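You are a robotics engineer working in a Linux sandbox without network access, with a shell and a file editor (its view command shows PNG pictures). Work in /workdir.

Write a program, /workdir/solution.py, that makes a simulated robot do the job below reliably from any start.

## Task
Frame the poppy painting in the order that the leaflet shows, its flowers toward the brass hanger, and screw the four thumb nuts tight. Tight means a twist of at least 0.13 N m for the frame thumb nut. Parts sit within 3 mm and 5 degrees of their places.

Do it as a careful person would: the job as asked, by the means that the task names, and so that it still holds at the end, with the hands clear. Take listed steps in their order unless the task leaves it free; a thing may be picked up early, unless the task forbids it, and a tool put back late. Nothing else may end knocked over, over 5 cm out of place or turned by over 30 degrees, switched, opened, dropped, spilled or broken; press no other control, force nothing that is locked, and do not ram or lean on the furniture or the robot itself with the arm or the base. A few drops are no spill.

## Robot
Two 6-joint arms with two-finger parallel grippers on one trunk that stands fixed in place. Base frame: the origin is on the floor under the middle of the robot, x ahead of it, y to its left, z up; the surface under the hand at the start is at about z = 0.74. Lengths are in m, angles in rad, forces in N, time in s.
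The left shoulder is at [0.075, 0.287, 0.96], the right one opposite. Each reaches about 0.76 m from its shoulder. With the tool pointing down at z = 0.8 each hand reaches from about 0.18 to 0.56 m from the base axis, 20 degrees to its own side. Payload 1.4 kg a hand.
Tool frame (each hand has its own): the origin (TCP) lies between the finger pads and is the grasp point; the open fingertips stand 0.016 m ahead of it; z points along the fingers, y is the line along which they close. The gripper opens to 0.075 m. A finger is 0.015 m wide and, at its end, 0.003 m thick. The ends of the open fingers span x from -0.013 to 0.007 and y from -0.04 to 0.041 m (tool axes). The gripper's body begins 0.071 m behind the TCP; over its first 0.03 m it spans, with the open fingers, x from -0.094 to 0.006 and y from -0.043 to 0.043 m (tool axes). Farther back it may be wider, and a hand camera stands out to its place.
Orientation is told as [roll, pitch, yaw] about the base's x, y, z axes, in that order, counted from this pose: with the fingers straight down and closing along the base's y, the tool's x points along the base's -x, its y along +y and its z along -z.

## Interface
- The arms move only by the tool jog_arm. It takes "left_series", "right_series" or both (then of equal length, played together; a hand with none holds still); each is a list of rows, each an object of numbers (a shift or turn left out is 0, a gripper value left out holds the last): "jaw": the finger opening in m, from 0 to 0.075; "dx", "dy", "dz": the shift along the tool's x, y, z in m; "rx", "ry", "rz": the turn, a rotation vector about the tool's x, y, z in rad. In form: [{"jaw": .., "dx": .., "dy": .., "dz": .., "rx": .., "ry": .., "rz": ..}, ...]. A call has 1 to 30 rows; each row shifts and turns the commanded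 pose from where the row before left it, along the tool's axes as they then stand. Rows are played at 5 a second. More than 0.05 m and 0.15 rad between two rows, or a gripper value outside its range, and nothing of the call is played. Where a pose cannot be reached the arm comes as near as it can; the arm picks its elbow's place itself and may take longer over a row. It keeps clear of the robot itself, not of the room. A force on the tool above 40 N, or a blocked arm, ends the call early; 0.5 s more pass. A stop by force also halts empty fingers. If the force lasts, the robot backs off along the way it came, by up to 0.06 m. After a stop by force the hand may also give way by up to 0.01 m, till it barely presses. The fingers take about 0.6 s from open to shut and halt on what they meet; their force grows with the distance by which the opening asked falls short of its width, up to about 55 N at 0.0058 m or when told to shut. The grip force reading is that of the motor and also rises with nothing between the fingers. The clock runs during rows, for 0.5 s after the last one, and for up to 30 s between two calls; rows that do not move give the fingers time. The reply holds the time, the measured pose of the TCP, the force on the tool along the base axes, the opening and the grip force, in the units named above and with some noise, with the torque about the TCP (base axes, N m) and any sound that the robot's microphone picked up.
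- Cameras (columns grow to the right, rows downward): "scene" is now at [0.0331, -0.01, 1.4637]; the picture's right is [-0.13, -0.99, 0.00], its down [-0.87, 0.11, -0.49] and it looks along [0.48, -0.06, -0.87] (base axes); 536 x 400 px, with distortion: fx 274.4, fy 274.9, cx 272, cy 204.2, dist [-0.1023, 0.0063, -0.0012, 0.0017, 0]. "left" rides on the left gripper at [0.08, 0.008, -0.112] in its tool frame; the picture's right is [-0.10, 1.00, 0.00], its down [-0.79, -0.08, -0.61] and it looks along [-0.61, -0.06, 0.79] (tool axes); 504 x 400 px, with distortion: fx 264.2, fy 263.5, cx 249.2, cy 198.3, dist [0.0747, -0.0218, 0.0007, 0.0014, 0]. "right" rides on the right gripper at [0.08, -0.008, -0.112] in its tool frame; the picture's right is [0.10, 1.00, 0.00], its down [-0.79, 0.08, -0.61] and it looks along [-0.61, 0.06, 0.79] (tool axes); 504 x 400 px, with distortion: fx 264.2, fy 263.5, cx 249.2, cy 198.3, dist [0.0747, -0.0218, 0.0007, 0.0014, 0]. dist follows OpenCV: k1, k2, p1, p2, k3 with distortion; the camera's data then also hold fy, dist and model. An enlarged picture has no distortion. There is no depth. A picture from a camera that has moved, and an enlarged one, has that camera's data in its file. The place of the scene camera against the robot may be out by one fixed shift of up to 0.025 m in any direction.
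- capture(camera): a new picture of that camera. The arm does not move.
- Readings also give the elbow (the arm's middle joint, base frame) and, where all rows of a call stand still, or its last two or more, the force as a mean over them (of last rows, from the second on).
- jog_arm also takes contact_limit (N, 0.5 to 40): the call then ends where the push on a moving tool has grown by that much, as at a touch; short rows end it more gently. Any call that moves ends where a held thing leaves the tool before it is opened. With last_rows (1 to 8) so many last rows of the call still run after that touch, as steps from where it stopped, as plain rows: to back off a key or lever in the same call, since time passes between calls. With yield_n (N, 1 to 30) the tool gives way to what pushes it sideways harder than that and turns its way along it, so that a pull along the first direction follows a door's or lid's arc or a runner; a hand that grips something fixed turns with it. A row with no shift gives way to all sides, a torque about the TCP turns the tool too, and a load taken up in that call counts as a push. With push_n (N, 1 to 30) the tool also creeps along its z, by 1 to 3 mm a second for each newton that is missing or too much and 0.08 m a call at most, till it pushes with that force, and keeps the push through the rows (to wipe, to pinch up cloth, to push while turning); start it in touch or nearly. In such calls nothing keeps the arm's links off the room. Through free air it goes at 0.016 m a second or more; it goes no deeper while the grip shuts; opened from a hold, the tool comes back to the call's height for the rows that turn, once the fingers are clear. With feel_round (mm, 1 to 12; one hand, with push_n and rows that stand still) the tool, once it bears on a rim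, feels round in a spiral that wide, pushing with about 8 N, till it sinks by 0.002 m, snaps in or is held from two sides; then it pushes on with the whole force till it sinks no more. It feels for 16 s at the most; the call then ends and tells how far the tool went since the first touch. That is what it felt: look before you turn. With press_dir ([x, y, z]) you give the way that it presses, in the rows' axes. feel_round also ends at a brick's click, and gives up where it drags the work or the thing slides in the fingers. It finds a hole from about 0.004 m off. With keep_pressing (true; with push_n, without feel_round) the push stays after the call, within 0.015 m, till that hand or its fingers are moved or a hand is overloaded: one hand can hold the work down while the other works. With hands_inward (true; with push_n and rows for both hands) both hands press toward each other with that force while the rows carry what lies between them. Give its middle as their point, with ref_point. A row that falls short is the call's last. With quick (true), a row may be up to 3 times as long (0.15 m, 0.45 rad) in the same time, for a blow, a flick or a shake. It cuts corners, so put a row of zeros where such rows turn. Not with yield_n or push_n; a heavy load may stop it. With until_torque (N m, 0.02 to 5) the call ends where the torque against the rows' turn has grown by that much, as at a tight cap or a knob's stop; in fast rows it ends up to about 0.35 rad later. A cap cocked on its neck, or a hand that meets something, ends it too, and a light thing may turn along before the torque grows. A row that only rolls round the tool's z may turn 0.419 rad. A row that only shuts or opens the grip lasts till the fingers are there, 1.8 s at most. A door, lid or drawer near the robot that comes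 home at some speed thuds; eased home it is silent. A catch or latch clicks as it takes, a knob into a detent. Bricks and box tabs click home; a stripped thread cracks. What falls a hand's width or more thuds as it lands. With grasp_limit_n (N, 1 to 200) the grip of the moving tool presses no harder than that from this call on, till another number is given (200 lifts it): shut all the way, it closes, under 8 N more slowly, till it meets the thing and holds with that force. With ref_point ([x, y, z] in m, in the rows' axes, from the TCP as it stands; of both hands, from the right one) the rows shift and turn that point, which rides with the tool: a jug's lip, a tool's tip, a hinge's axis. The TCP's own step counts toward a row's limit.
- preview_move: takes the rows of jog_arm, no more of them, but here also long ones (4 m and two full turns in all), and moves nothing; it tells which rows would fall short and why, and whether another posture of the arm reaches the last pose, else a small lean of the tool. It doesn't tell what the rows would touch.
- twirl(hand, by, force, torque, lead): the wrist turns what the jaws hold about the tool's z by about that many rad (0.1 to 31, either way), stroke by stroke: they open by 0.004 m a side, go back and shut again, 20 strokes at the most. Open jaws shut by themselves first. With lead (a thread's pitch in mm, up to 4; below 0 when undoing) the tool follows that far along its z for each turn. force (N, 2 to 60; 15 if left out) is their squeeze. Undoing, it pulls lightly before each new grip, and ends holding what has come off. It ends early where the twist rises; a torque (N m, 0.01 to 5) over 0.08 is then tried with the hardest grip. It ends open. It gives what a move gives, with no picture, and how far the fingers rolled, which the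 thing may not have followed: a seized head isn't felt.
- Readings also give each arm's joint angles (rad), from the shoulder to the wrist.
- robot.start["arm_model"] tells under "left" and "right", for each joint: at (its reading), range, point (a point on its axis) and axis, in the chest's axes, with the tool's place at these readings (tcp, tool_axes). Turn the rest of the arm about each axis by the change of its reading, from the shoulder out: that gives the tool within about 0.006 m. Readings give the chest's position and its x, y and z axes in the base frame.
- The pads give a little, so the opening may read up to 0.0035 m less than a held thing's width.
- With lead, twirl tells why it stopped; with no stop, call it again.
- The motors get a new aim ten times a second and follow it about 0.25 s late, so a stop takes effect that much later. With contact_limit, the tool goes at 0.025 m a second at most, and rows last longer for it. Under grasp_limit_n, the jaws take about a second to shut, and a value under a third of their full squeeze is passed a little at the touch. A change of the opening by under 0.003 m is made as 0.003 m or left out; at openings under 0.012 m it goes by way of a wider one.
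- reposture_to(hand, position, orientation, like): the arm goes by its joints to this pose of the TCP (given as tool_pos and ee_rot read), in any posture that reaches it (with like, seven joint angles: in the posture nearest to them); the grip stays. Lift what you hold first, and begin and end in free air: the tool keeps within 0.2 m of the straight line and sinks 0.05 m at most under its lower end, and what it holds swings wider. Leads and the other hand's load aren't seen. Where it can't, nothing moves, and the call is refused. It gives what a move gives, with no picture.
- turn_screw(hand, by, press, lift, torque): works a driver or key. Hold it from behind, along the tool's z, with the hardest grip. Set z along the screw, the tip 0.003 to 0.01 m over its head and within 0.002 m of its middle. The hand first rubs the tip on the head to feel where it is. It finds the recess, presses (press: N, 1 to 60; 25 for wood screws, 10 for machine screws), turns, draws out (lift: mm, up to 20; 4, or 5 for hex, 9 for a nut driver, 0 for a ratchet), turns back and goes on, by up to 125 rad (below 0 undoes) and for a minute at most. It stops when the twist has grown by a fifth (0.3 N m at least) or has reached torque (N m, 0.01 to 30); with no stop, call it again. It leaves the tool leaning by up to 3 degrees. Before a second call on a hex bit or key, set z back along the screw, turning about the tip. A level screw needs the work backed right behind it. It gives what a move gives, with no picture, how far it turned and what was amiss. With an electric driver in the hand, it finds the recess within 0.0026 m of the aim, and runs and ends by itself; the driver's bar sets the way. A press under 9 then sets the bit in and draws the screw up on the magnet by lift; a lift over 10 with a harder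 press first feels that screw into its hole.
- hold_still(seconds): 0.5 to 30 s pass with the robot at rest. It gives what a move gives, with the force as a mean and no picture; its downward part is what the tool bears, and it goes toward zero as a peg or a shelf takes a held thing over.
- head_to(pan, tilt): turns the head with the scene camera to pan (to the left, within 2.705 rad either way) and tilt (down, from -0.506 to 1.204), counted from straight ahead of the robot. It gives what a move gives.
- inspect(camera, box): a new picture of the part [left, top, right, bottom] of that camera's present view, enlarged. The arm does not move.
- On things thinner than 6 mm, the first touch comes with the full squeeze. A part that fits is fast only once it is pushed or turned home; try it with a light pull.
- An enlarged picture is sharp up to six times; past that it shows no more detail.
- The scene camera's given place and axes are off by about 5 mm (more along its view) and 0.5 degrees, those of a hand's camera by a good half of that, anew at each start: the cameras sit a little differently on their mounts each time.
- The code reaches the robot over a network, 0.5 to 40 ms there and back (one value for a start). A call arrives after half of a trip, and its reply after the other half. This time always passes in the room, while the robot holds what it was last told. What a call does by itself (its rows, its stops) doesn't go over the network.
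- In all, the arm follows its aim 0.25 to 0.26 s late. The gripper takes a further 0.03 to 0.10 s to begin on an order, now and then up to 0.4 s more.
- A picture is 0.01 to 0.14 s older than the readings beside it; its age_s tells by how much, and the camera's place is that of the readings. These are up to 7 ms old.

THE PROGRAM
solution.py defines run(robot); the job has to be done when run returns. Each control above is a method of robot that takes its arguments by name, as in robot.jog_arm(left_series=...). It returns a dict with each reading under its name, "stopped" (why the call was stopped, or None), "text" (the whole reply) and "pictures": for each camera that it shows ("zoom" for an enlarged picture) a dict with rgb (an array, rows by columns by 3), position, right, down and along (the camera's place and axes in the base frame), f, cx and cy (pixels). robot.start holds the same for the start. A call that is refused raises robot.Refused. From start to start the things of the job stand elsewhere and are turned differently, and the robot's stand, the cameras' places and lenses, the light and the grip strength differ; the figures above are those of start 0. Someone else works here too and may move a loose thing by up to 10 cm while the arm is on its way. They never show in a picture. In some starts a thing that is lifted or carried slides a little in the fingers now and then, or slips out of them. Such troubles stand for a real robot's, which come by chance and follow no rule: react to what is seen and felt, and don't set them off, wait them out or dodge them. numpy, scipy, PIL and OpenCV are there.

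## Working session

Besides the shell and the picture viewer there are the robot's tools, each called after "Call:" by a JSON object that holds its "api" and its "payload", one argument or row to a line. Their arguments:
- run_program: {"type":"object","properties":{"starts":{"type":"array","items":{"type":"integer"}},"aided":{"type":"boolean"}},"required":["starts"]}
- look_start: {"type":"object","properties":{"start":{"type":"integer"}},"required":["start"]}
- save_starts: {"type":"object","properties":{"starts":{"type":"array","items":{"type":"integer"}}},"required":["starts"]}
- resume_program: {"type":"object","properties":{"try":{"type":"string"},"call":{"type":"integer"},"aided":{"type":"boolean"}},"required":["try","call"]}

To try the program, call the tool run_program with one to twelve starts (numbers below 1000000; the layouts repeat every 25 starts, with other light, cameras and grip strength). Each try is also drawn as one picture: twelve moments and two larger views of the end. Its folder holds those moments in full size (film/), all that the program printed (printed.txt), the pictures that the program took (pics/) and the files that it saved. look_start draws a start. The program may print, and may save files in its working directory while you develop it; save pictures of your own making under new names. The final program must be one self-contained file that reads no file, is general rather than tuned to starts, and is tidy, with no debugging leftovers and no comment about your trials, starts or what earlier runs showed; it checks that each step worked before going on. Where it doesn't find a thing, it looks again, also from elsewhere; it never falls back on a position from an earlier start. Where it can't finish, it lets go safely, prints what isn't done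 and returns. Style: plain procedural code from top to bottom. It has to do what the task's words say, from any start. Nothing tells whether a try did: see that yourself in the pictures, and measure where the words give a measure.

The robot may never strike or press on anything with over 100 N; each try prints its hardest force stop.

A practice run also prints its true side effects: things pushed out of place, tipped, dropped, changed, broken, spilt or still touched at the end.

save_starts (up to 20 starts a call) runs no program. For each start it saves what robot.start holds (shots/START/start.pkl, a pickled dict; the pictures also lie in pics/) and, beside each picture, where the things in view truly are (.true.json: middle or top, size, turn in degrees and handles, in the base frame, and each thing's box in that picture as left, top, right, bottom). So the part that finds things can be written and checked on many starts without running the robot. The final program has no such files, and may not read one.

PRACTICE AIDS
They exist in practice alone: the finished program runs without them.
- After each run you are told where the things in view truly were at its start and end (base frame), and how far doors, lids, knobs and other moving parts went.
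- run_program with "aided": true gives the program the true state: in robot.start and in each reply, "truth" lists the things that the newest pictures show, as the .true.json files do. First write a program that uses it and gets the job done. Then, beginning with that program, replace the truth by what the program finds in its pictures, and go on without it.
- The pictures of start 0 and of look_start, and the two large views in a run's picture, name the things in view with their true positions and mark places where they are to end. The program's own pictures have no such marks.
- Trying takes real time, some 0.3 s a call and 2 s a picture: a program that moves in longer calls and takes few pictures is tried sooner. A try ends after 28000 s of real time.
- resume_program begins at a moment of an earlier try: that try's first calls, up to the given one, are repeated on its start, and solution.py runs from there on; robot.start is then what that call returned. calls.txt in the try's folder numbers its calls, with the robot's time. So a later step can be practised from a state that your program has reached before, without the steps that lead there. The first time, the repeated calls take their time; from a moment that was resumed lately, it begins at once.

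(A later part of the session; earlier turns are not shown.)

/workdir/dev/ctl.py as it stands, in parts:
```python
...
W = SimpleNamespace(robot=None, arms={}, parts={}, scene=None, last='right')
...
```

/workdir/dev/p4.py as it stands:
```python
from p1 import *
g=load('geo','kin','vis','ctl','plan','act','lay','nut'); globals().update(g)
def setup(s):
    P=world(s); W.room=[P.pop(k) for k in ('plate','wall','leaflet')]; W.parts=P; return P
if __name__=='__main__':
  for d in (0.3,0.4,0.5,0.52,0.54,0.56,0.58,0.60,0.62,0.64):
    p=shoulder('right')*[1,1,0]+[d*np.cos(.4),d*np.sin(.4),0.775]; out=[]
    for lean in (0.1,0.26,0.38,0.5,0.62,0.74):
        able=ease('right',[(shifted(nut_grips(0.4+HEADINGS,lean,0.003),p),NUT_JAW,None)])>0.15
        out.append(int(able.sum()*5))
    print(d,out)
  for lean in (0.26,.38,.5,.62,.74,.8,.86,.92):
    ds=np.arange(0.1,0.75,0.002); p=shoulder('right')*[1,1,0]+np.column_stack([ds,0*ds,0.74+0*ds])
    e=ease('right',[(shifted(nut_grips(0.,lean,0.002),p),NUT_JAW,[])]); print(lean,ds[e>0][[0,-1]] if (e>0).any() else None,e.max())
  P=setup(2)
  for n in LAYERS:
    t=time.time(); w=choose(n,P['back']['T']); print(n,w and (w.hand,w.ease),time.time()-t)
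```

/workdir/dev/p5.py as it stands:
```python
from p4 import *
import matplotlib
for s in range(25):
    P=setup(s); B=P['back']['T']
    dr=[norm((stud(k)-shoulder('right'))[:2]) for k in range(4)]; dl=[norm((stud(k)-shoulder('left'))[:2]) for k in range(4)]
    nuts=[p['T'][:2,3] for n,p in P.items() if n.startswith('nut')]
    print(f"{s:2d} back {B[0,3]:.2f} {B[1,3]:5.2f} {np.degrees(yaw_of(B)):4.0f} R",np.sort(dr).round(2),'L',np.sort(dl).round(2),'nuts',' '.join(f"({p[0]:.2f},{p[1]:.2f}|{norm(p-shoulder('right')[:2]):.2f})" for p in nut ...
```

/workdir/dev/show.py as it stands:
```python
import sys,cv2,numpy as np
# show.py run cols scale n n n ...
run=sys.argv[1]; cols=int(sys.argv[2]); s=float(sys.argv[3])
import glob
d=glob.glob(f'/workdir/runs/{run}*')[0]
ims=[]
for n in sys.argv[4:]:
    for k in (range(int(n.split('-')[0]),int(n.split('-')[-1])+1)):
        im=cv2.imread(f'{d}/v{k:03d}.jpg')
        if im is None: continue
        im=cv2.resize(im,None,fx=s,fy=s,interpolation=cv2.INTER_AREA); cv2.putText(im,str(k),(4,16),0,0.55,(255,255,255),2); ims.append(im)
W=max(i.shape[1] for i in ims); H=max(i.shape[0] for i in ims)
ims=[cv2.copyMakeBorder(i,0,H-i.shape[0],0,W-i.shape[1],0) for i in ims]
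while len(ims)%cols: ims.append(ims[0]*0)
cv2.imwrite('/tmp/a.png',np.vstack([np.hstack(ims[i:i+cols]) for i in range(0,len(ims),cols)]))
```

```bash
cd /workdir/dev && sed -i '/matplotlib/d' p5.py && python3 p5.py 2>&1 | tail -30
```

```text
 0 back 0.50 -0.05  -95 R [0.4  0.51 0.52 0.61] L [0.46 0.56 0.57 0.66] nuts (0.62,-0.47|0.58) (0.64,-0.18|0.59) (0.60,-0.32|0.54) (0.72,-0.36|0.66)
 1 back 0.42  0.13  -96 R [0.45 0.54 0.6  0.67] L [0.31 0.38 0.44 0.49] nuts (0.38,-0.32|0.32) (0.32,-0.18|0.29) (0.45,-0.02|0.48) (0.55,-0.23|0.49)
 2 back 0.49 -0.04   86 R [0.41 0.52 0.52 0.61] L [0.45 0.55 0.57 0.65] nuts (0.57,-0.40|0.52) (0.22,-0.29|0.16) (0.60,-0.23|0.54) (0.45,-0.49|0.44)
 3 back 0.50  0.08 -136 R [0.5  0.51 0.67 0.68] L [0.41 0.47 0.53 0.58] nuts (0.48,-0.30|0.43) (0.55,-0.34|0.49) (0.62,-0.17|0.58) (0.33,-0.31|0.27)
 4 back 0.53  0.13  -91 R [0.53 0.63 0.66 0.74] L [0.41 0.47 0.54 0.59] nuts (0.34,-0.34|0.28) (0.59,-0.06|0.58) (0.57,-0.30|0.51) (0.64,-0.07|0.62)
 5 back 0.51  0.10  -96 R [0.5  0.59 0.63 0.71] L [0.41 0.46 0.54 0.58] nuts (0.60,-0.04|0.60) (0.61,-0.25|0.56) (0.49,-0.38|0.43) (0.53,-0.30|0.47)
 6 back 0.58 -0.05  -91 R [0.48 0.56 0.6  0.67] L [0.53 0.63 0.64 0.73] nuts (0.68,-0.24|0.62) (0.46,-0.44|0.43) (0.49,-0.27|0.43) (0.51,-0.46|0.47)
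 7 back 0.62  0.08   78 R [0.57 0.67 0.7  0.79] L [0.53 0.56 0.66 0.68] nuts (0.75,-0.30|0.69) (0.32,-0.29|0.26) (0.56,-0.42|0.51) (0.52,-0.25|0.47)
 8 back 0.52 -0.03 -101 R [0.43 0.54 0.55 0.64] L [0.48 0.56 0.6  0.67] nuts (0.71,-0.31|0.65) (0.44,-0.23|0.39) (0.45,-0.46|0.42) (0.53,-0.45|0.49)
 9 back 0.44  0.11  -98 R [0.45 0.53 0.6  0.66] L [0.34 0.4  0.47 0.51] nuts (0.52,-0.09|0.50) (0.54,-0.27|0.48) (0.58,-0.38|0.53) (0.35,-0.31|0.29)
10 back 0.58 -0.02  162 R [0.48 0.59 0.61 0.69] L [0.51 0.55 0.68 0.71] nuts (0.56,-0.40|0.51) (0.46,-0.25|0.40) (0.51,-0.40|0.46) (0.66,-0.18|0.61)
11 back 0.59 -0.01  172 R [0.5  0.58 0.64 0.71] L [0.51 0.57 0.68 0.72] nuts (0.50,-0.37|0.44) (0.51,-0.44|0.48) (0.57,-0.20|0.52) (0.71,-0.53|0.69)
12 back 0.54  0.06  -84 R [0.5  0.6  0.62 0.7 ] L [0.43 0.53 0.55 0.63] nuts (0.39,-0.34|0.33) (0.55,-0.32|0.49) (0.66,-0.36|0.60) (0.73,-0.25|0.67)
13 back 0.48 -0.03  -89 R [0.4  0.5  0.52 0.6 ] L [0.44 0.55 0.55 0.64] nuts (0.39,-0.28|0.33) (0.56,-0.39|0.51) (0.64,-0.36|0.58) (0.68,-0.29|0.62)
14 back 0.51 -0.05  -92 R [0.41 0.51 0.53 0.61] L [0.46 0.57 0.58 0.67] nuts (0.27,-0.17|0.25) (0.27,-0.35|0.21) (0.56,-0.40|0.51) (0.69,-0.41|0.64)
15 back 0.59  0.10 -163 R [0.56 0.61 0.73 0.77] L [0.46 0.55 0.61 0.68] nuts (0.55,-0.29|0.49) (0.50,-0.27|0.44) (0.48,-0.22|0.43) (0.57,-0.36|0.51)
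16 back 0.50 -0.03  -18 R [0.42 0.53 0.54 0.63] L [0.45 0.5  0.62 0.65] nuts (0.41,-0.42|0.38) (0.41,-0.31|0.35) (0.47,-0.52|0.46) (0.45,-0.47|0.42)
17 back 0.50  0.11  -72 R [0.51 0.59 0.63 0.7 ] L [0.37 0.48 0.5  0.58] nuts (0.58,-0.04|0.58) (0.27,-0.12|0.28) (0.41,-0.35|0.35) (0.66,-0.28|0.60)
18 back 0.47 -0.04  -93 R [0.38 0.49 0.5  0.58] L [0.43 0.54 0.54 0.63] nuts (0.43,-0.18|0.39) (0.49,-0.44|0.45) (0.62,-0.26|0.56) (0.55,-0.43|0.51)
19 back 0.56  0.08  112 R [0.54 0.59 0.67 0.71] L [0.44 0.54 0.57 0.65] nuts (0.28,-0.22|0.23) (0.77,-0.29|0.71) (0.57,-0.35|0.52) (0.42,-0.36|0.36)
20 back 0.51  0.09  -92 R [0.49 0.59 0.61 0.7 ] L [0.4  0.48 0.53 0.59] nuts (0.46,-0.10|0.44) (0.54,-0.24|0.48) (0.53,-0.33|0.47) (0.60,-0.29|0.54)
21 back 0.41  0.02  -89 R [0.37 0.48 0.49 0.58] L [0.35 0.46 0.47 0.56] nuts (0.44,-0.34|0.38) (0.57,-0.05|0.57) (0.65,-0.28|0.59) (0.33,-0.42|0.30)
22 back 0.47 -0.05  -98 R [0.37 0.49 0.49 0.58] L [0.44 0.54 0.56 0.64] nuts (0.41,-0.45|0.38) (0.42,-0.50|0.41) (0.48,-0.51|0.46) (0.44,-0.23|0.38)
23 back 0.47  0.13   65 R [0.5  0.54 0.66 0.7 ] L [0.38 0.39 0.51 0.51] nuts (0.48,-0.23|0.42) (0.42,-0.24|0.37) (0.56,-0.17|0.52) (0.55,-0.05|0.55)
24 back 0.48 -0.02  -89 R [0.41 0.51 0.53 0.61] L [0.43 0.54 0.54 0.64] nuts (0.57,-0.17|0.53) (0.53,-0.40|0.48) (0.63,-0.00|0.65) (0.44,-0.40|0.39)
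```

```bash
cd /workdir/dev && cat > draw.py <<'E'
import numpy as np, cv2, itertools
def plan_view(g,P,room=(),extra=(),S=420,title=''):
    im=np.full((int(0.8*S),int(1.15*S),3),245,np.uint8)
    def px(X): X=np.atleast_2d(X); return np.column_stack([(0.53-X[:,1])*S,(0.9-X[:,0])*S]).round().astype(np.int32)
    col={'back':(30,60,120),'frame':(20,40,70),'red':(40,40,200),'cream':(150,190,190),'gilt':(0,170,220),'pane':(120,200,120),'painting':(200,120,200),'rest':(170,170,170),'nut':(0,120,200),'box':(200,100,0)}
    for h in('left','right'):
        for r in (0.52,0.6): cv2.circle(im,tuple(px(g['shoulder'](h))[0].tolist()),int(r*S),(200,220,200) if h=='right' else (230,215,215),1)
    for t,th in [(t,1) for t in list(P.values())+list(room)]+[(t,2) for t in extra]:
        for b in t['blocks']:
            cv2.polylines(im,[px(g['apply'](t['T'],[[b[0],b[1],b[2]],[b[3],b[1],b[2]],[b[3],b[4],b[2]],[b[0],b[4],b[2]]]))],True,col.get(t['kind'],(0,0,0)) if th==1 else (0,160,0),1,cv2.LINE_AA)
        for r in t['rods']: cv2.circle(im,tuple(px(g['apply'](t['T'],[r[0],r[1],0]))[0].tolist()),max(1,int(r[2]*S)),col['nut'],-1)
        if t['kind']=='painting': cv2.circle(im,tuple(px(g['apply'](t['T'],[0,0.04,0]))[0].tolist()),4,(0,0,255),-1)
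    cv2.putText(im,title,(4,18),0,0.6,(0,0,0),2)
    return im
def sheet(ims,cols,path='/tmp/a.png'):
    while len(ims)%cols: ims.append(ims[0]*0)
    cv2.imwrite(path,np.vstack([np.hstack(ims[i:i+cols]) for i in range(0,len(ims),cols)]))
E
cat > p6.py <<'E'
from p4 import *
from draw import *
ims=[]
for s in range(25):
    P=setup(s); ims.append(plan_view(g,P,W.room,S=330,title=str(s)))
sheet(ims,5)
E
python3 p6.py
```

```text
(no output)
```

View /tmp/a.png

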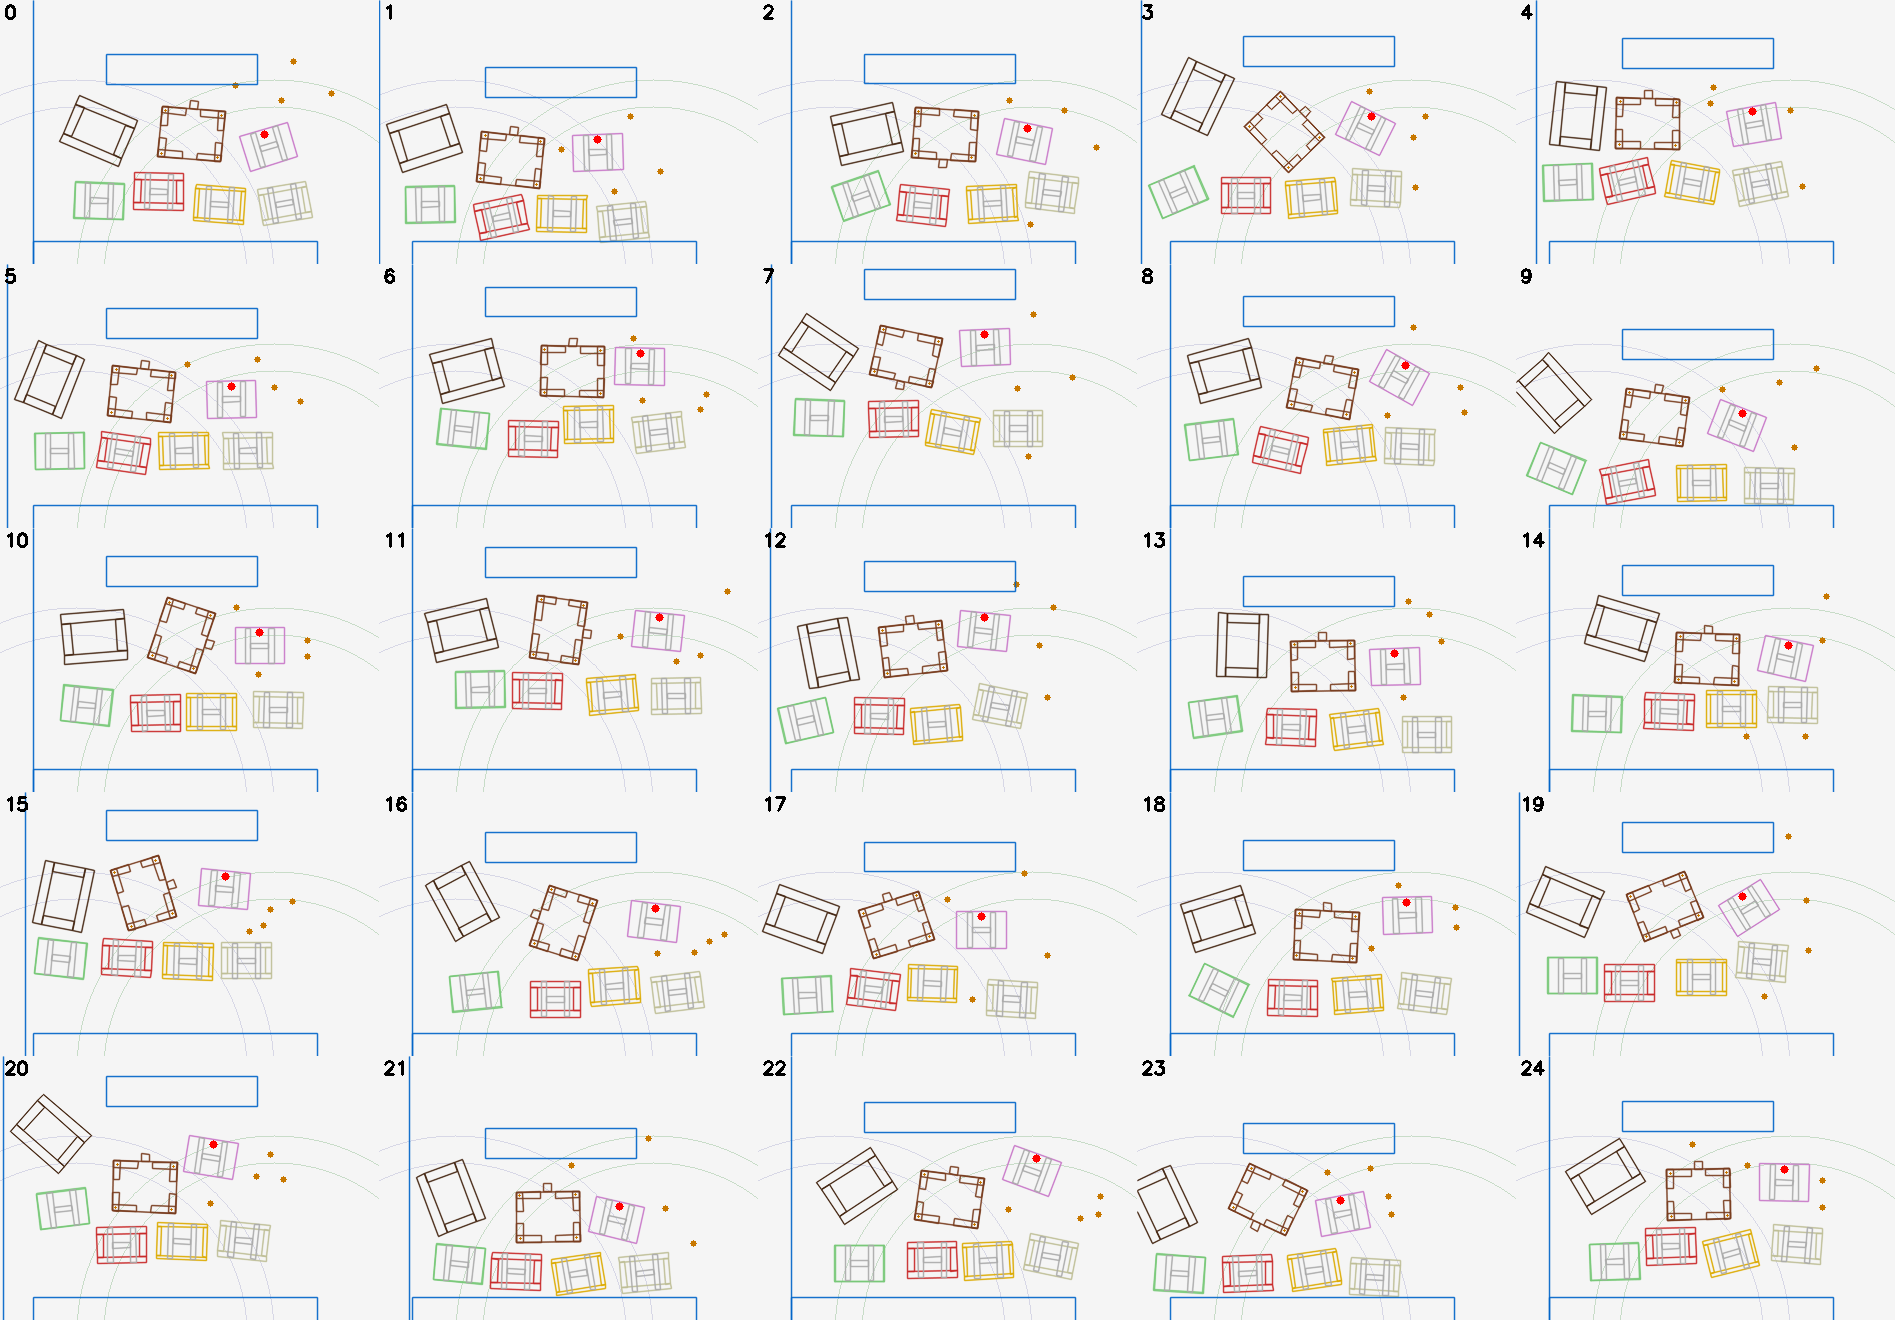

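```bash
cd /workdir/runs && for d in 023_*; do echo == $d; grep -E "WAY|locate|refit|stopped|SOUND" $d/trail.txt | awk '/WAY/{printf "\n%s %s: ",$5,$6} /locate/{match($0,/share=[0-9.]+/); s=substr($0,RSTART+6,4); match($0,/count=[0-9]+/); printf "L%s/%s ",s,substr($0,RSTART+6,RLENGTH-6)} /refit/{match($0,/share=[0-9.]+/); printf "r%s ",substr($0,RSTART+6,4)} /stopped/{printf "STOP "} /SOUND/{printf "SOUND "}'; echo; tail -1 $d/trail.txt | cut -c1-60; done | cut -c1-330; cat 030_start24/printed.txt | tail -5; ls 030_start24 | head -20
```

```text
== 023_start13
L0.88/304 L0.85/431 L0.89/344 L0.92/256 L0.88/337 L0.76/361 L0.91/428 L0.88/238 
painting right: L0.93/165 r0.85 L0.98/87 L0.87/86 L0.85/91 r0.65 L0.85/205 r0.86 L0.88/193 r0.92 L0.75/64 r0.80 L0.77/67 r0.84 L0.90/108 r0.90 r0.89 
red right: L0.89/224 r0.93 L0.92/165 L0.92/191 r0.65 L0.88/186 r0.86 L0.87/48 r0.51 L0.86/103 r0.65 L0.85/96 r0.69 L0.78/131 r0.86 r0.52 
cream right: L0.99/218 r0.97 L0.99/186 L0.94/207 r0.90 L0.73/262 r0.87 L0.88/98 r0.57 L0.87/103 r0.56 L0.88/93 r0.58 L0.86/131 r0.86 r0.92 
gilt right: L0.80/226 r0.94 L0.91/172 L0.83/191 r0.6  L0.65/313 r0.88 L0.87/109 r0.62 L0.86/105 r0.61 L0.87/124 r0.84 r0.73 L0.43/308 r0.51 L0.73/139 L0.68/114 L0.71/118 L0.79/181 r0.79 r0.75 
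pane right: L0.71/141 r0.71 L0.71/139 L0.66/137 L0.67/139 r0.94 L0.53/441 r0.76 L0.72/161 r0.91 L0.67/142 r0.86 L0.70/132 r0.66 r0.51 L0.36/312 r0.54 L0.71/147 L0.70/118 L0.74/114 L0.76/172 r0.78 r0.70 L0.55/508 r0.81 L0.80/141 L0.82/124 L0.80/126 r0.84 r0.90 
frame left: L0.75/263 r0.93 L0.93/175 L0.94/157 r1.0  L0.55/313 r0.82 L0.82/68 r0.84 L0.92/36 r0.84 L0.78/33 r0.86 L0.84/11 r0.81 L0.80/21 r0.5  r0.60 
[272 338s 328r] MARK stack call 272 
== 023_start21
L0.91/264 L0.87/333 L0.94/416 L0.92/125 L0.93/209 L0.77/286 L0.95/376 L0.92/107 
painting right: L0.89/257 r1.0  L1.0 /84 L0.98/88 L0.9 /91 r0.96 L0.84/282 r0.84 L0.83/215 r0.90 L0.77/179 r0.80 L0.83/192 r0.88 L0.82/193 r0.87 L0.55/109 r0.56 r0.95 L0.60/365 r0.62 L0.67/110 L0.58/102 L0.59/107 L0.76/154 r0.76 r0.90 
red left: L0.73/273 r0.91 L0.90/171 L0.88/195 r0.80 L0.67/175 r0.73 L0.75/53 r0.57 L0.85/94 r0.69 L0.83/115 r0.84 r0.62 
cream right: L0.96/213 r0.95 L0.97/184 L0.95/210 r0.88 L0.54/184 r0.55 L0.57/35 r0.70 L0.69/79 r0.62 L0.69/73 r0.61 L0.74/113 r0.69 r0.99 
gilt left: L0.55/218 r0.71 L0.81/175 L0.77/180 r0.51 L0.57/251 r0.85 L0.86/107 r0.51 L0.74/79 r0.49 L0.75/75 r0.51 L0.74/80 r0.59 L0.62/88 r0.57 r0.41 
pane right: L0.67/116 r0.66 L0.65/108 L0.64/126 L0.63/128 r0.77 L0.45/321 r0.78 L0.80/179 r0.94 L0.78/192 r0.88 L0.80/196 r0.88 L0.72/123 r0.68 r0.24 
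frame left: L0.91/179 r0.95 L0.94/182 L0.94/151 r0.99 L0.27/150 r0.81 L0.87/68 r0.94 L0.86/34 r0.81 L0.78/33 r0.90 L0.82/34 r0.94 L0.75/32 r0.90 L0.5 /4 r0.88 L0.72/16 r0.45 r0.64 
[261 361s 344r] MARK stack call 261 
== 023_start24
L0.92/295 L0.89/476 L0.93/388 L0.89/224 L0.90/362 L0.77/416 L0.93/390 L0.90/240 
painting right: L0.99/180 r0.78 L1.0 /82 L0.83/80 L0.86/87 r0.38 L0.82/222 r0.83 L0.85/190 r0.91 L0.79/79 r0.92 L0.87/103 r0.91 r0.86 
red right: L0.88/274 r0.98 L0.97/177 L0.91/192 r0.66 L0.78/190 r0.86 L0.85/52 r0.56 L0.88/89 r0.66 L0.87/92 r0.64 L0.80/141 r0.84 r0.58 L0.54/363 r0.70 L0.69/148 L0.71/138 L0.79/136 L0.80/191 r0.81 r0.61 
cream right: L0.88/215 r1.0  L1.0 /187 L0.94/204 r0.83 L0.64/232 r0.74 L0.73/65 r0.66 L0.85/90 r0.64 L0.86/85 r0.64 L0.90/92 r0.55 L0.82/129 r0.82 r0.86 
gilt right: L0.82/191 r0.95 L0.95/178 L0.85/190 r0.64 L0.60/305 r0.92 L0.92/119 r0.59 L0.91/96 r0.58 L0.92/96 r0.63 L0.83/115 r0.85 r0.80 
pane right: L0.77/163 r0.74 L0.74/138 L0.67/141 L0.67/144 r0.95 L0.48/339 r0.75 L0.75/109 r0.86 L0.64/122 r0.87 L0.65/128 r0.87 L0.64/128 r0.86 L0.70/131 r0.70 r0.80 
frame left: L0.81/210 r0.82 L0.82/157 L0.80/128 r0.98 L0.42/227 r0.85 L0.84/60 r0.85 L0.76/27 r0.72 L0.8 /33 r0.83 L0.78/32 r0.84 L0.75/27 r0.83 L0.78/34 r0.83 L0.76/30 r0.86 L0.66/4 r0.69 L0.63/14 r0.5  r0.57 
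[259 317s 330r] MARK stack call 259 
== 023_start5
L0.89/410 L0.87/409 L0.92/379 L0.90/216 L0.90/281 L0.79/408 L0.95/306 L0.89/192 
painting right: L0.99/226 r0.96 L0.98/90 L0.82/76 L0.82/76 r0.87 L0.80/162 r0.83 L0.84/165 r0.91 L0.81/60 r0.92 L0.68/49 r0.92 L0.68/51 r0.92 L0.84/101 r0.90 r0.92 
red left: L0.87/230 r0.92 L0.93/168 L0.91/178 r0.76 L0.89/169 r0.89 L0.89/49 r0.60 L0.82/85 r0.74 L0.67/121 r0.84 r0.65 L0.68/379 r0.78 L0.78/137 L0.79/145 L0.78/138 L0.88/175 r0.87 r0.52 
cream left: L0.98/195 r0.99 L1.0 /179 L0.92/218 r0.90 L0.58/211 r0.77 L0.81/81 r0.77 L0.92/105 r0.71 L0.81/99 r0.68 L0.80/138 r0.80 r1.0  
gilt left: L0.94/155 r0.87 L0.95/157 L0.87/178 r0.66 L0.60/243 r0.86 L0.88/102 r0.61 L0.88/86 r0.54 L0.88/121 r0.88 r0.74 
pane right: L0.79/200 r0.74 L0.74/144 L0.71/149 L0.71/158 r0.93 L0.54/420 r0.85 L0.85/159 r0.88 L0.72/119 r0.88 L0.76/113 r0.87 L0.75/118 r0.89 L0.89/155 r0.81 r0.88 
frame left: L0.39/175 r0.56 L0.81/149 L0.75/114 STOP r0.12 L0.38/224 r0.85 L0.86/69 r0.10 L0.87/49 r0.09 L0.74/41 r0.30 L0.71/37 r0.00 L0.72/37 r0.00 L0.77/42 r0.11 L0.33/7 r0.22 L0.64/9 r0.39 r0.54 
[260 345s 322r] MARK stack call 260 
calls.txt
film
film.png
mark_centred.pkl
mark_shut.pkl
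pics
printed.txt
solution.py
trail.txt
v001.jpg
v001.pkl
v002.jpg
v002.pkl
v003.jpg
v003.pkl
v004.jpg
v004.pkl
```

```bash
cd /workdir/runs && grep -h "stopped" */trail.txt | sed 's/^\[[^]]*\] //' | cut -c1-260 | sed 's/[0-9.]\+/N/g' | sort | uniq -c | sort -rn | head -20; grep -h SOUND */trail.txt | cut -c1-200 | head; grep -n -A12 "WAY frame" 023_start5/trail.txt | cut -c1-220; sed -n 1,12p 023_start5/calls.txt | cut -c1-200
```

```text
      9 stopped right why=stopped in row N (right hand): the held thing left the tool; the commanded pose is now the measured one
      5     stopped: the arm has no room for the strokes 
      1 twirl clock: N | tool_pos: [N, -N, N] | ee_rot: [N, N, -N] | contact_force: [-N, -N, N] | moment: [N, -N, N] | gripper_width: N | grip_force: N | fingers rolled: N | strokes: N | stopped: the grip shut o
      1 twirl clock: N | tool_pos: [N, -N, N] | ee_rot: [N, N, -N] | contact_force: [-N, -N, N] | moment: [-N, -N, N] | gripper_width: N | grip_force: N | fingers rolled: N | strokes: N | stopped: the grip shut on 
      1 twirl clock: N | tool_pos: [N, -N, N] | ee_rot: [N, -N, -N] | contact_force: [N, N, N] | moment: [N, N, N] | gripper_width: N | grip_force: N | fingers rolled: N | strokes: N | stopped: the jaws are shut, and
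      1 twirl clock: N | tool_pos: [N, -N, N] | ee_rot: [N, -N, -N] | contact_force: [N, N, N] | moment: [-N, N, N] | gripper_width: N | grip_force: N | fingers rolled: N | strokes: N | stopped: the jaws are shut, and
      1 twirl clock: N | tool_pos: [N, -N, N] | ee_rot: [N, -N, -N] | contact_force: [N, -N, N] | moment: [-N, N, N] | gripper_width: N | grip_force: N | fingers rolled: N | strokes: N | stopped: the grip shut on noth
      1 twirl clock: N | tool_pos: [N, -N, N] | ee_rot: [-N, N, -N] | contact_force: [N, N, N] | moment: [-N, -N, N] | gripper_width: N | grip_force: N | fingers rolled: N | strokes: N | stopped: the arm has no ro
      1 twirl clock: N | tool_pos: [N, -N, N] | ee_rot: [-N, N, -N] | contact_force: [N, N, -N] | moment: [-N, -N, -N] | gripper_width: N | grip_force: N | fingers rolled: N | strokes: N | stopped: the arm has 
      1 stopped left why=stopped in row N (left hand): the held thing left the tool; the commanded pose is now the measured one
      1     stopped: the grip shut on nothing 
243:[227 290s 289r] WAY frame left 1.0 1 [] 0.007640122440170118 
244-[227 290s 289r] travel right [ 190. -470. 1000.] lift=0.0 room=0.002 margin=0.3149
245-[228 296s 292r] travel left [527.22 324.14 804.59] lift=0.0 room=0.002 margin=0.5311
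246-[230 302s 295r] locate left share=0.3977 count=175 off=[ 0.78 -1.61 -0.65 -2.29 17.04 16.44] pic=105
247-[230 302s 295r] refit frame [ 4.64  1.46  0.   -0.   -0.   -3.48] share=0.5691 count=107 pic=106
248-[230 302s 295r] locate left share=0.8122 count=149 off=[ 1.77  0.7  -1.68 -2.2  -3.26 -0.89] pic=107
249-[232 305s 297r] locate left share=0.75 count=114 off=[ 0.05 -0.35  0.9   0.71  1.55 -1.59] pic=108
250-[233 307s 297r] at grip [ 1.65 -0.14  1.68  0.22 -7.19  1.34] 
251-[234 309s 299r] jaw 0.0276 33.8 
252-[235 311s 300r] stopped left why=stopped in row 5 (left hand): the held thing left the tool; the commanded pose is now the measured one
253-[236 311s 301r] refit frame [ -0.17  -1.61  -2.13 -18.78   7.15  -5.97] share=0.1266 count=21 pic=109
254-[236 311s 301r] HELD False 
255-[236 311s 301r] travel left [455.14 114.49 827.92] lift=0.015 room=0.002 margin=0.6151
1 2.4 s jog_arm
2 4.9 s jog_arm
3 4.9 s capture
4 5.0 s inspect
5 5.0 s inspect
6 8.9 s jog_arm
7 9.7 s jog_arm
8 9.7 s capture
9 12.4 s jog_arm
10 13.2 s jog_arm
11 13.2 s capture
12 17.9 s jog_arm
```

```bash
cd /workdir/runs && for d in 023_*; do echo == $d; grep -E "SEAT|NUDGE|tops" $d/trail.txt | cut -c1-190; done | head -70; cd ../dev; python3 show.py 023_start24 4 0.9 $(grep -A14 "WAY frame" ../runs/023_start24/trail.txt | grep -o "pic=[0-9]*" | tail -1 | cut -d= -f2 | awk '{print $1-7"-"$1+4}')
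```

```text
== 023_start13
[72 92s 73r] SEAT painting [ 0.51 -0.59  0.59 -2.53 -3.45  2.06] over [-1.51 -0.41 -0.49 -1.6 ] high [0.78 0.78 0.4  0.4 ] 
[102 126s 110r] SEAT red [  0.65   0.61   1.6    0.93 -32.3    3.36] over [-1.65 -1.64 -0.35 -0.42] high [ 1.53  3.37  1.67 -0.18] 
[134 173s 162r] SEAT cream [ 0.09  0.05 -0.38  5.4   6.17  1.33] over [-1.09 -1.05 -0.91 -0.96] high [ 0.02 -0.05 -0.79 -0.72] 
[162 205s 200r] SEAT gilt [ 1.23  0.11  2.04 31.26 -0.14  4.22] over [-2.27 -1.11  0.19 -0.89] high [-0.3   2.05  4.39  2.04] 
[164 205s 201r] NUDGE gilt right 2 0.006424772882127903 1.14 
[176 221s 212r] SEAT gilt [ 0.84  0.41 -1.48 17.59 -1.29  2.88] over [-1.86 -1.41 -0.17 -0.59] high [-2.8  -1.41 -0.16 -1.55] 
[217 264s 266r] SEAT pane [  6.87  -2.3    8.06  26.53  29.59 -32.22] over [-7.94  1.25  5.81 -3.35] high [ 6.07  6.43 10.05  9.68] 
[219 264s 267r] NUDGE pane right 2 0.013537601825101313 1.14 
[231 282s 282r] SEAT pane [ 0.25  2.41  2.34  0.34 33.05  0.14] over [-1.25 -3.44 -0.75  1.38] high [2.31 0.52 2.36 4.16] 
[233 282s 283r] NUDGE pane right 3 0.007391523476107063 0.9646072360158418 
[243 294s 293r] SEAT pane [ 0.6  -0.79  0.27 -2.09  2.47 -3.06] over [-1.6  -0.21 -0.4  -1.79] high [0.43 0.14 0.12 0.41] 
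[263 328s 319r] tops [37.25 36.89 37.46 37.82] 
[269 333s 325r] SEAT frame [-1.78 -1.3   1.77 -0.22  2.52 -7.22] over [ 0.78  0.29 -2.79 -2.3 ] high [1.75 1.91 1.78 1.63] 
== 023_start21
[75 96s 83r] SEAT painting [  0.82   1.75   8.73   1.   144.92 -11.82] over [-1.83 -3.33 -0.18  0.17] high [ 8.65  0.75  8.8  16.7 ] 
[77 96s 84r] NUDGE painting right 3 0.007052093304964843 1.0930654744765307 
[89 114s 95r] SEAT painting [ 0.13 -0.13  0.16 -2.04 -2.6   3.61] over [-1.13 -0.87 -0.87 -1.13] high [0.31 0.3  0.01 0.02] 
[118 154s 136r] SEAT red [-0.34 -0.58  0.58 -3.93  6.09 -1.89] over [-0.66 -0.42 -1.34 -1.59] high [0.88 0.25 0.29 0.92] 
[150 203s 187r] SEAT cream [  0.24   0.42  -1.33  -0.57 -16.72  -0.69] over [-1.24 -1.43 -0.76 -0.59] high [-1.38 -2.25 -1.29 -0.42] 
[183 253s 239r] SEAT gilt [ -0.08  -2.17   0.3   -3.53 -36.19 -13.08] over [-0.93  1.12 -1.09 -3.21] high [ 0.57  2.29  0.04 -1.69] 
[228 310s 302r] SEAT pane [-0.1  -0.07 -0.   -0.    0.    0.11] over [-0.9  -0.93 -1.1  -1.07] high [-0. -0. -0. -0.] 
[252 350s 334r] tops [36.11 36.46 36.53 36.18] 
[258 355s 341r] SEAT frame [ -1.62  -2.05   4.92  -9.92 -38.9    3.98] over [ 0.62  1.01 -2.62 -3.1 ] high [5.66 7.05 4.17 2.78] 
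== 023_start24
[69 88s 73r] SEAT painting [ 0.65 -0.48  0.62 -1.08 -0.33  1.  ] over [-1.65 -0.52 -0.35 -1.48] high [0.7  0.63 0.53 0.6 ] 
[99 122s 114r] SEAT red [ 1.08  0.49  5.82 73.26 -0.35  2.57] over [-2.28 -1.49 -0.12 -0.51] high [ 0.32  5.84 11.31  5.8 ] 
[101 122s 115r] NUDGE red right 2 0.006015072975838596 1.14 
[113 138s 126r] SEAT red [-1.16  0.12 -2.22  6.79  3.46  0.32] over [ 0.16 -1.12 -2.17 -0.88] high [-2.73 -2.41 -1.71 -2.03] 
[145 178s 175r] SEAT cream [ 0.62  0.17 -0.07 -5.4  -5.93  7.9 ] over [-1.62 -1.17 -0.39 -0.83] high [ 0.34  0.26 -0.47 -0.39] 
[175 212s 222r] SEAT gilt [ 0.79  0.32 -0.34 -4.79  3.13  5.48] over [-1.8  -1.32 -0.21 -0.68] high [ 0.02 -0.51 -0.7  -0.17] 
[222 264s 286r] SEAT pane [-0.26  0.1   0.02  0.98  0.35  3.66] over [-0.74 -1.1  -1.26 -0.9 ] high [-0.06 -0.    0.09  0.04] 
[250 307s 322r] tops [38.69 38.31 37.81 38.2 ] 
[256 312s 327r] SEAT frame [ -1.07   0.99   1.53   3.16  -0.47 -11.98] over [ 0.06 -1.99 -2.07 -0.01] high [1.29 1.56 1.77 1.51] 
== 023_start5
[75 97s 79r] SEAT painting [ 0.7  -0.92  0.6  -4.17 -2.22  4.  ] over [-1.7  -0.08 -0.3  -1.92] high [0.91 0.72 0.28 0.47] 
[104 138s 118r] SEAT red [ 2.19  0.25  5.93 80.34 -4.7  -7.83] over [-3.43 -1.26  0.95 -0.75] high [-0.1   6.19 11.95  5.67] 
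[106 138s 119r] NUDGE red left 2 0.007396893143844725 1.14 
[118 158s 132r] SEAT red [ -0.99   0.92  -2.38 -14.09 -23.52   8.91] over [-0.02 -1.94 -2.   -0.1 ] high [-1.32 -1.09 -3.44 -3.67] 
[148 196s 175r] SEAT cream [ 0.61  0.49 -0.36  1.51  1.13 -2.42] over [-1.61 -1.49 -0.39 -0.52] high [-0.48 -0.42 -0.25 -0.3 ] 
[176 228s 217r] SEAT gilt [-0.85 -0.55  0.19 -0.96  9.77 -4.21] over [-0.15 -0.45 -1.85 -1.55] high [ 0.26 -0.35  0.12  0.73] 
[225 290s 288r] SEAT pane [-0.21  0.33  0.24  2.55 -1.73  1.94] over [-0.79 -1.33 -1.21 -0.67] high [0.05 0.33 0.43 0.14] 
[251 334s 315r] tops [38.37 38.17 37.92 38.12] 
[257 339s 319r] SEAT frame [ 11.7    1.82 -14.27 -37.11  51.63  25.05] over [-12.77  -2.91  10.62   0.73] high [-11.49 -17.11 -17.06 -11.43] 
```

```bash
cd /workdir/runs && grep -E "STROKE|TRUE frame back|err|nut z" 026_start24/trail.txt | cut -c1-200 | head -48; cd ../dev; mkdir -p old && cp *.py old/
```

```text
[295 351s 36r] TRUE frame back [0.496, -0.021, 0.763] yaw -89.0 tilt 0 [0.74, 0.785] 
[305 357s 45r] TRUE frame back [0.496, -0.021, 0.763] yaw -89.0 tilt 0 [0.74, 0.785] 
[321 370s 61r] TRUE frame back [0.496, -0.021, 0.763] yaw -89.0 tilt 0 [0.74, 0.785] 
[334 380s 75r] TRUE frame back [0.496, -0.021, 0.763] yaw -89.0 tilt 0 [0.74, 0.785] 
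[347 389s 88r] TRUE frame back [0.496, -0.021, 0.763] yaw -89.0 tilt 0 [0.74, 0.785] 
[360 399s 101r] TRUE frame back [0.496, -0.021, 0.763] yaw -89.0 tilt 0 [0.74, 0.785] 
[382 418s 124r] TRUE frame back [0.496, -0.021, 0.763] yaw -89.0 tilt 0 [0.74, 0.785] 
[392 425s 134r] TRUE frame back [0.496, -0.021, 0.763] yaw -89.0 tilt 0 [0.74, 0.785] 
[396 428s 138r] nut z [-1.03  0.75  4.77] 
[396 428s 138r] err [-3.92 -3.93  3.73 13.06 -1.69 -0.04] 
[398 435s 148r] STROKE 0 [ 0.01 -0.09  0.09] [-5.7 -4.2 -1.2] 0.0216 0.0214 7.1 6.6 [ 0.06 -1.08  3.76 -5.63 -0.97 -0.83] 
[401 436s 149r] TRUE frame back [0.497, -0.02, 0.763] yaw -89.0 tilt 0 [0.74, 0.785] 
[404 439s 152r] nut z [-0.39  0.27  5.37] 
[404 439s 152r] err [-2.4   4.12 -1.34 13.9  -3.42 -0.12] 
[406 445s 161r] STROKE 1 [-0.06 -0.11  0.09] [-4.  -3.5 -0.7] 0.0214 0.0202 7.6 4.4 [-0.83 -0.05  0.44  2.81  3.03 -1.57] 
[409 446s 163r] TRUE frame back [0.496, -0.02, 0.763] yaw -89.0 tilt 0 [0.74, 0.785] 
[412 449s 167r] nut z [-0.21  0.15  5.82] 
[412 449s 167r] err [-0.43  0.27  0.33  6.02 -5.49 -0.48] 
[414 455s 176r] STROKE 2 [-0.04 -0.09  0.09] [-1.5 -3.3 -0.8] 0.0207 0.0206 8.0 7.5 [-1.47  1.2   0.94  6.94  3.75 -3.66] 
[417 456s 178r] TRUE frame back [0.496, -0.02, 0.763] yaw -89.0 tilt 0 [0.74, 0.785] 
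[420 459s 183r] nut z [-0.47 -0.01  6.31] 
[420 459s 183r] err [ 1.46  2.17  0.75  7.24 -3.96  3.44] 
[422 466s 194r] STROKE 3 [-0.03 -0.06  0.08] [-5.8 -4.8  1.3] 0.0211 0.0211 6.9 6.3 [-0.28  1.56  1.01  5.06  0.52 -3.82] 
[425 467s 196r] TRUE frame back [0.496, -0.02, 0.763] yaw -89.0 tilt 0 [0.74, 0.785] 
[428 470s 204r] nut z [-0.96 -0.14  6.42] 
[428 470s 204r] err [-0.13  4.02  0.26 14.27 -5.73  3.32] 
[430 476s 215r] STROKE 4 [-0.05 -0.02  0.1 ] [-0.5 -1.2 -0.3] 0.0214 0.0214 7.7 6.8 [ 0.28 -0.9   0.81 -2.28  0.91 -3.01] 
[433 477s 219r] TRUE frame back [0.496, -0.02, 0.763] yaw -89.0 tilt 0 [0.74, 0.785] 
[436 480s 226r] nut z [-1.02 -0.21  7.05] 
[436 480s 226r] err [-0.23  2.58 -0.05 10.38 -3.2   3.92] 
[438 486s 238r] STROKE 5 [-0.02 -0.04  0.05] [-3.2 -2.9  0.8] 0.0216 0.0216 6.5 6.0 [ 0.8  -0.44 -0.03  1.08 -0.77 -1.56] 
[441 487s 240r] TRUE frame back [0.496, -0.02, 0.763] yaw -90.0 tilt 0 [0.74, 0.785] 
[444 490s 247r] nut z [-1.06 -0.2   7.38] 
[444 490s 247r] err [-0.13  2.61 -0.45  9.79  1.01  3.53] 
[446 496s 261r] STROKE 6 [-0.04 -0.05  0.07] [-5.6 -4.   1.6] 0.0218 0.0218 6.9 7.2 [ 1.16 -1.17 -0.04 -2.26 -5.54 -9.34] 
[449 497s 265r] TRUE frame back [0.496, -0.02, 0.763] yaw -89.0 tilt 0 [0.74, 0.785] 
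[452 500s 275r] nut z [-0.83 -0.31  8.37] 
[452 500s 275r] err [-1.02  6.09 -0.92 18.65  3.16  4.56] 
[454 506s 288r] STROKE 7 [-0.01 -0.07  0.07] [-5.4 -3.3  0.7] 0.0211 0.0202 8.7 3.7 [ 1.41 -2.57  0.05 -7.13 -8.33 -8.31] 
[457 507s 292r] TRUE frame back [0.495, -0.021, 0.763] yaw -90.0 tilt 0 [0.74, 0.785] 
[460 510s 301r] nut z [-0.16 -0.36  8.8 ] 
[460 510s 301r] err [-1.04  2.81 -1.43 19.19  2.72  5.19] 
[462 516s 315r] STROKE 8 [ 0.   -0.03  0.12] [-0.8 -1.8  1.6] 0.0209 0.0202 4.6 5.0 [-0.62 -0.9  -1.46 -3.19 -2.64 -4.54] 
[465 517s 319r] TRUE frame back [0.495, -0.021, 0.763] yaw -89.0 tilt 0 [0.74, 0.785] 
[468 520s 328r] nut z [ 0.1  -0.55  8.97] 
[468 520s 328r] err [-1.48  5.27 -2.24 24.48  4.83  2.66] 
[470 527s 341r] STROKE 9 [ 0.04 -0.07  0.17] [-3.9 -4.1  1.4] 0.0207 0.0207 7.3 10.1 [  0.37  -1.75  -1.46  -5.99  -3.64 -15.21] 
[473 528s 344r] TRUE frame back [0.495, -0.021, 0.763] yaw -89.0 tilt 0 [0.74, 0.785] 
```

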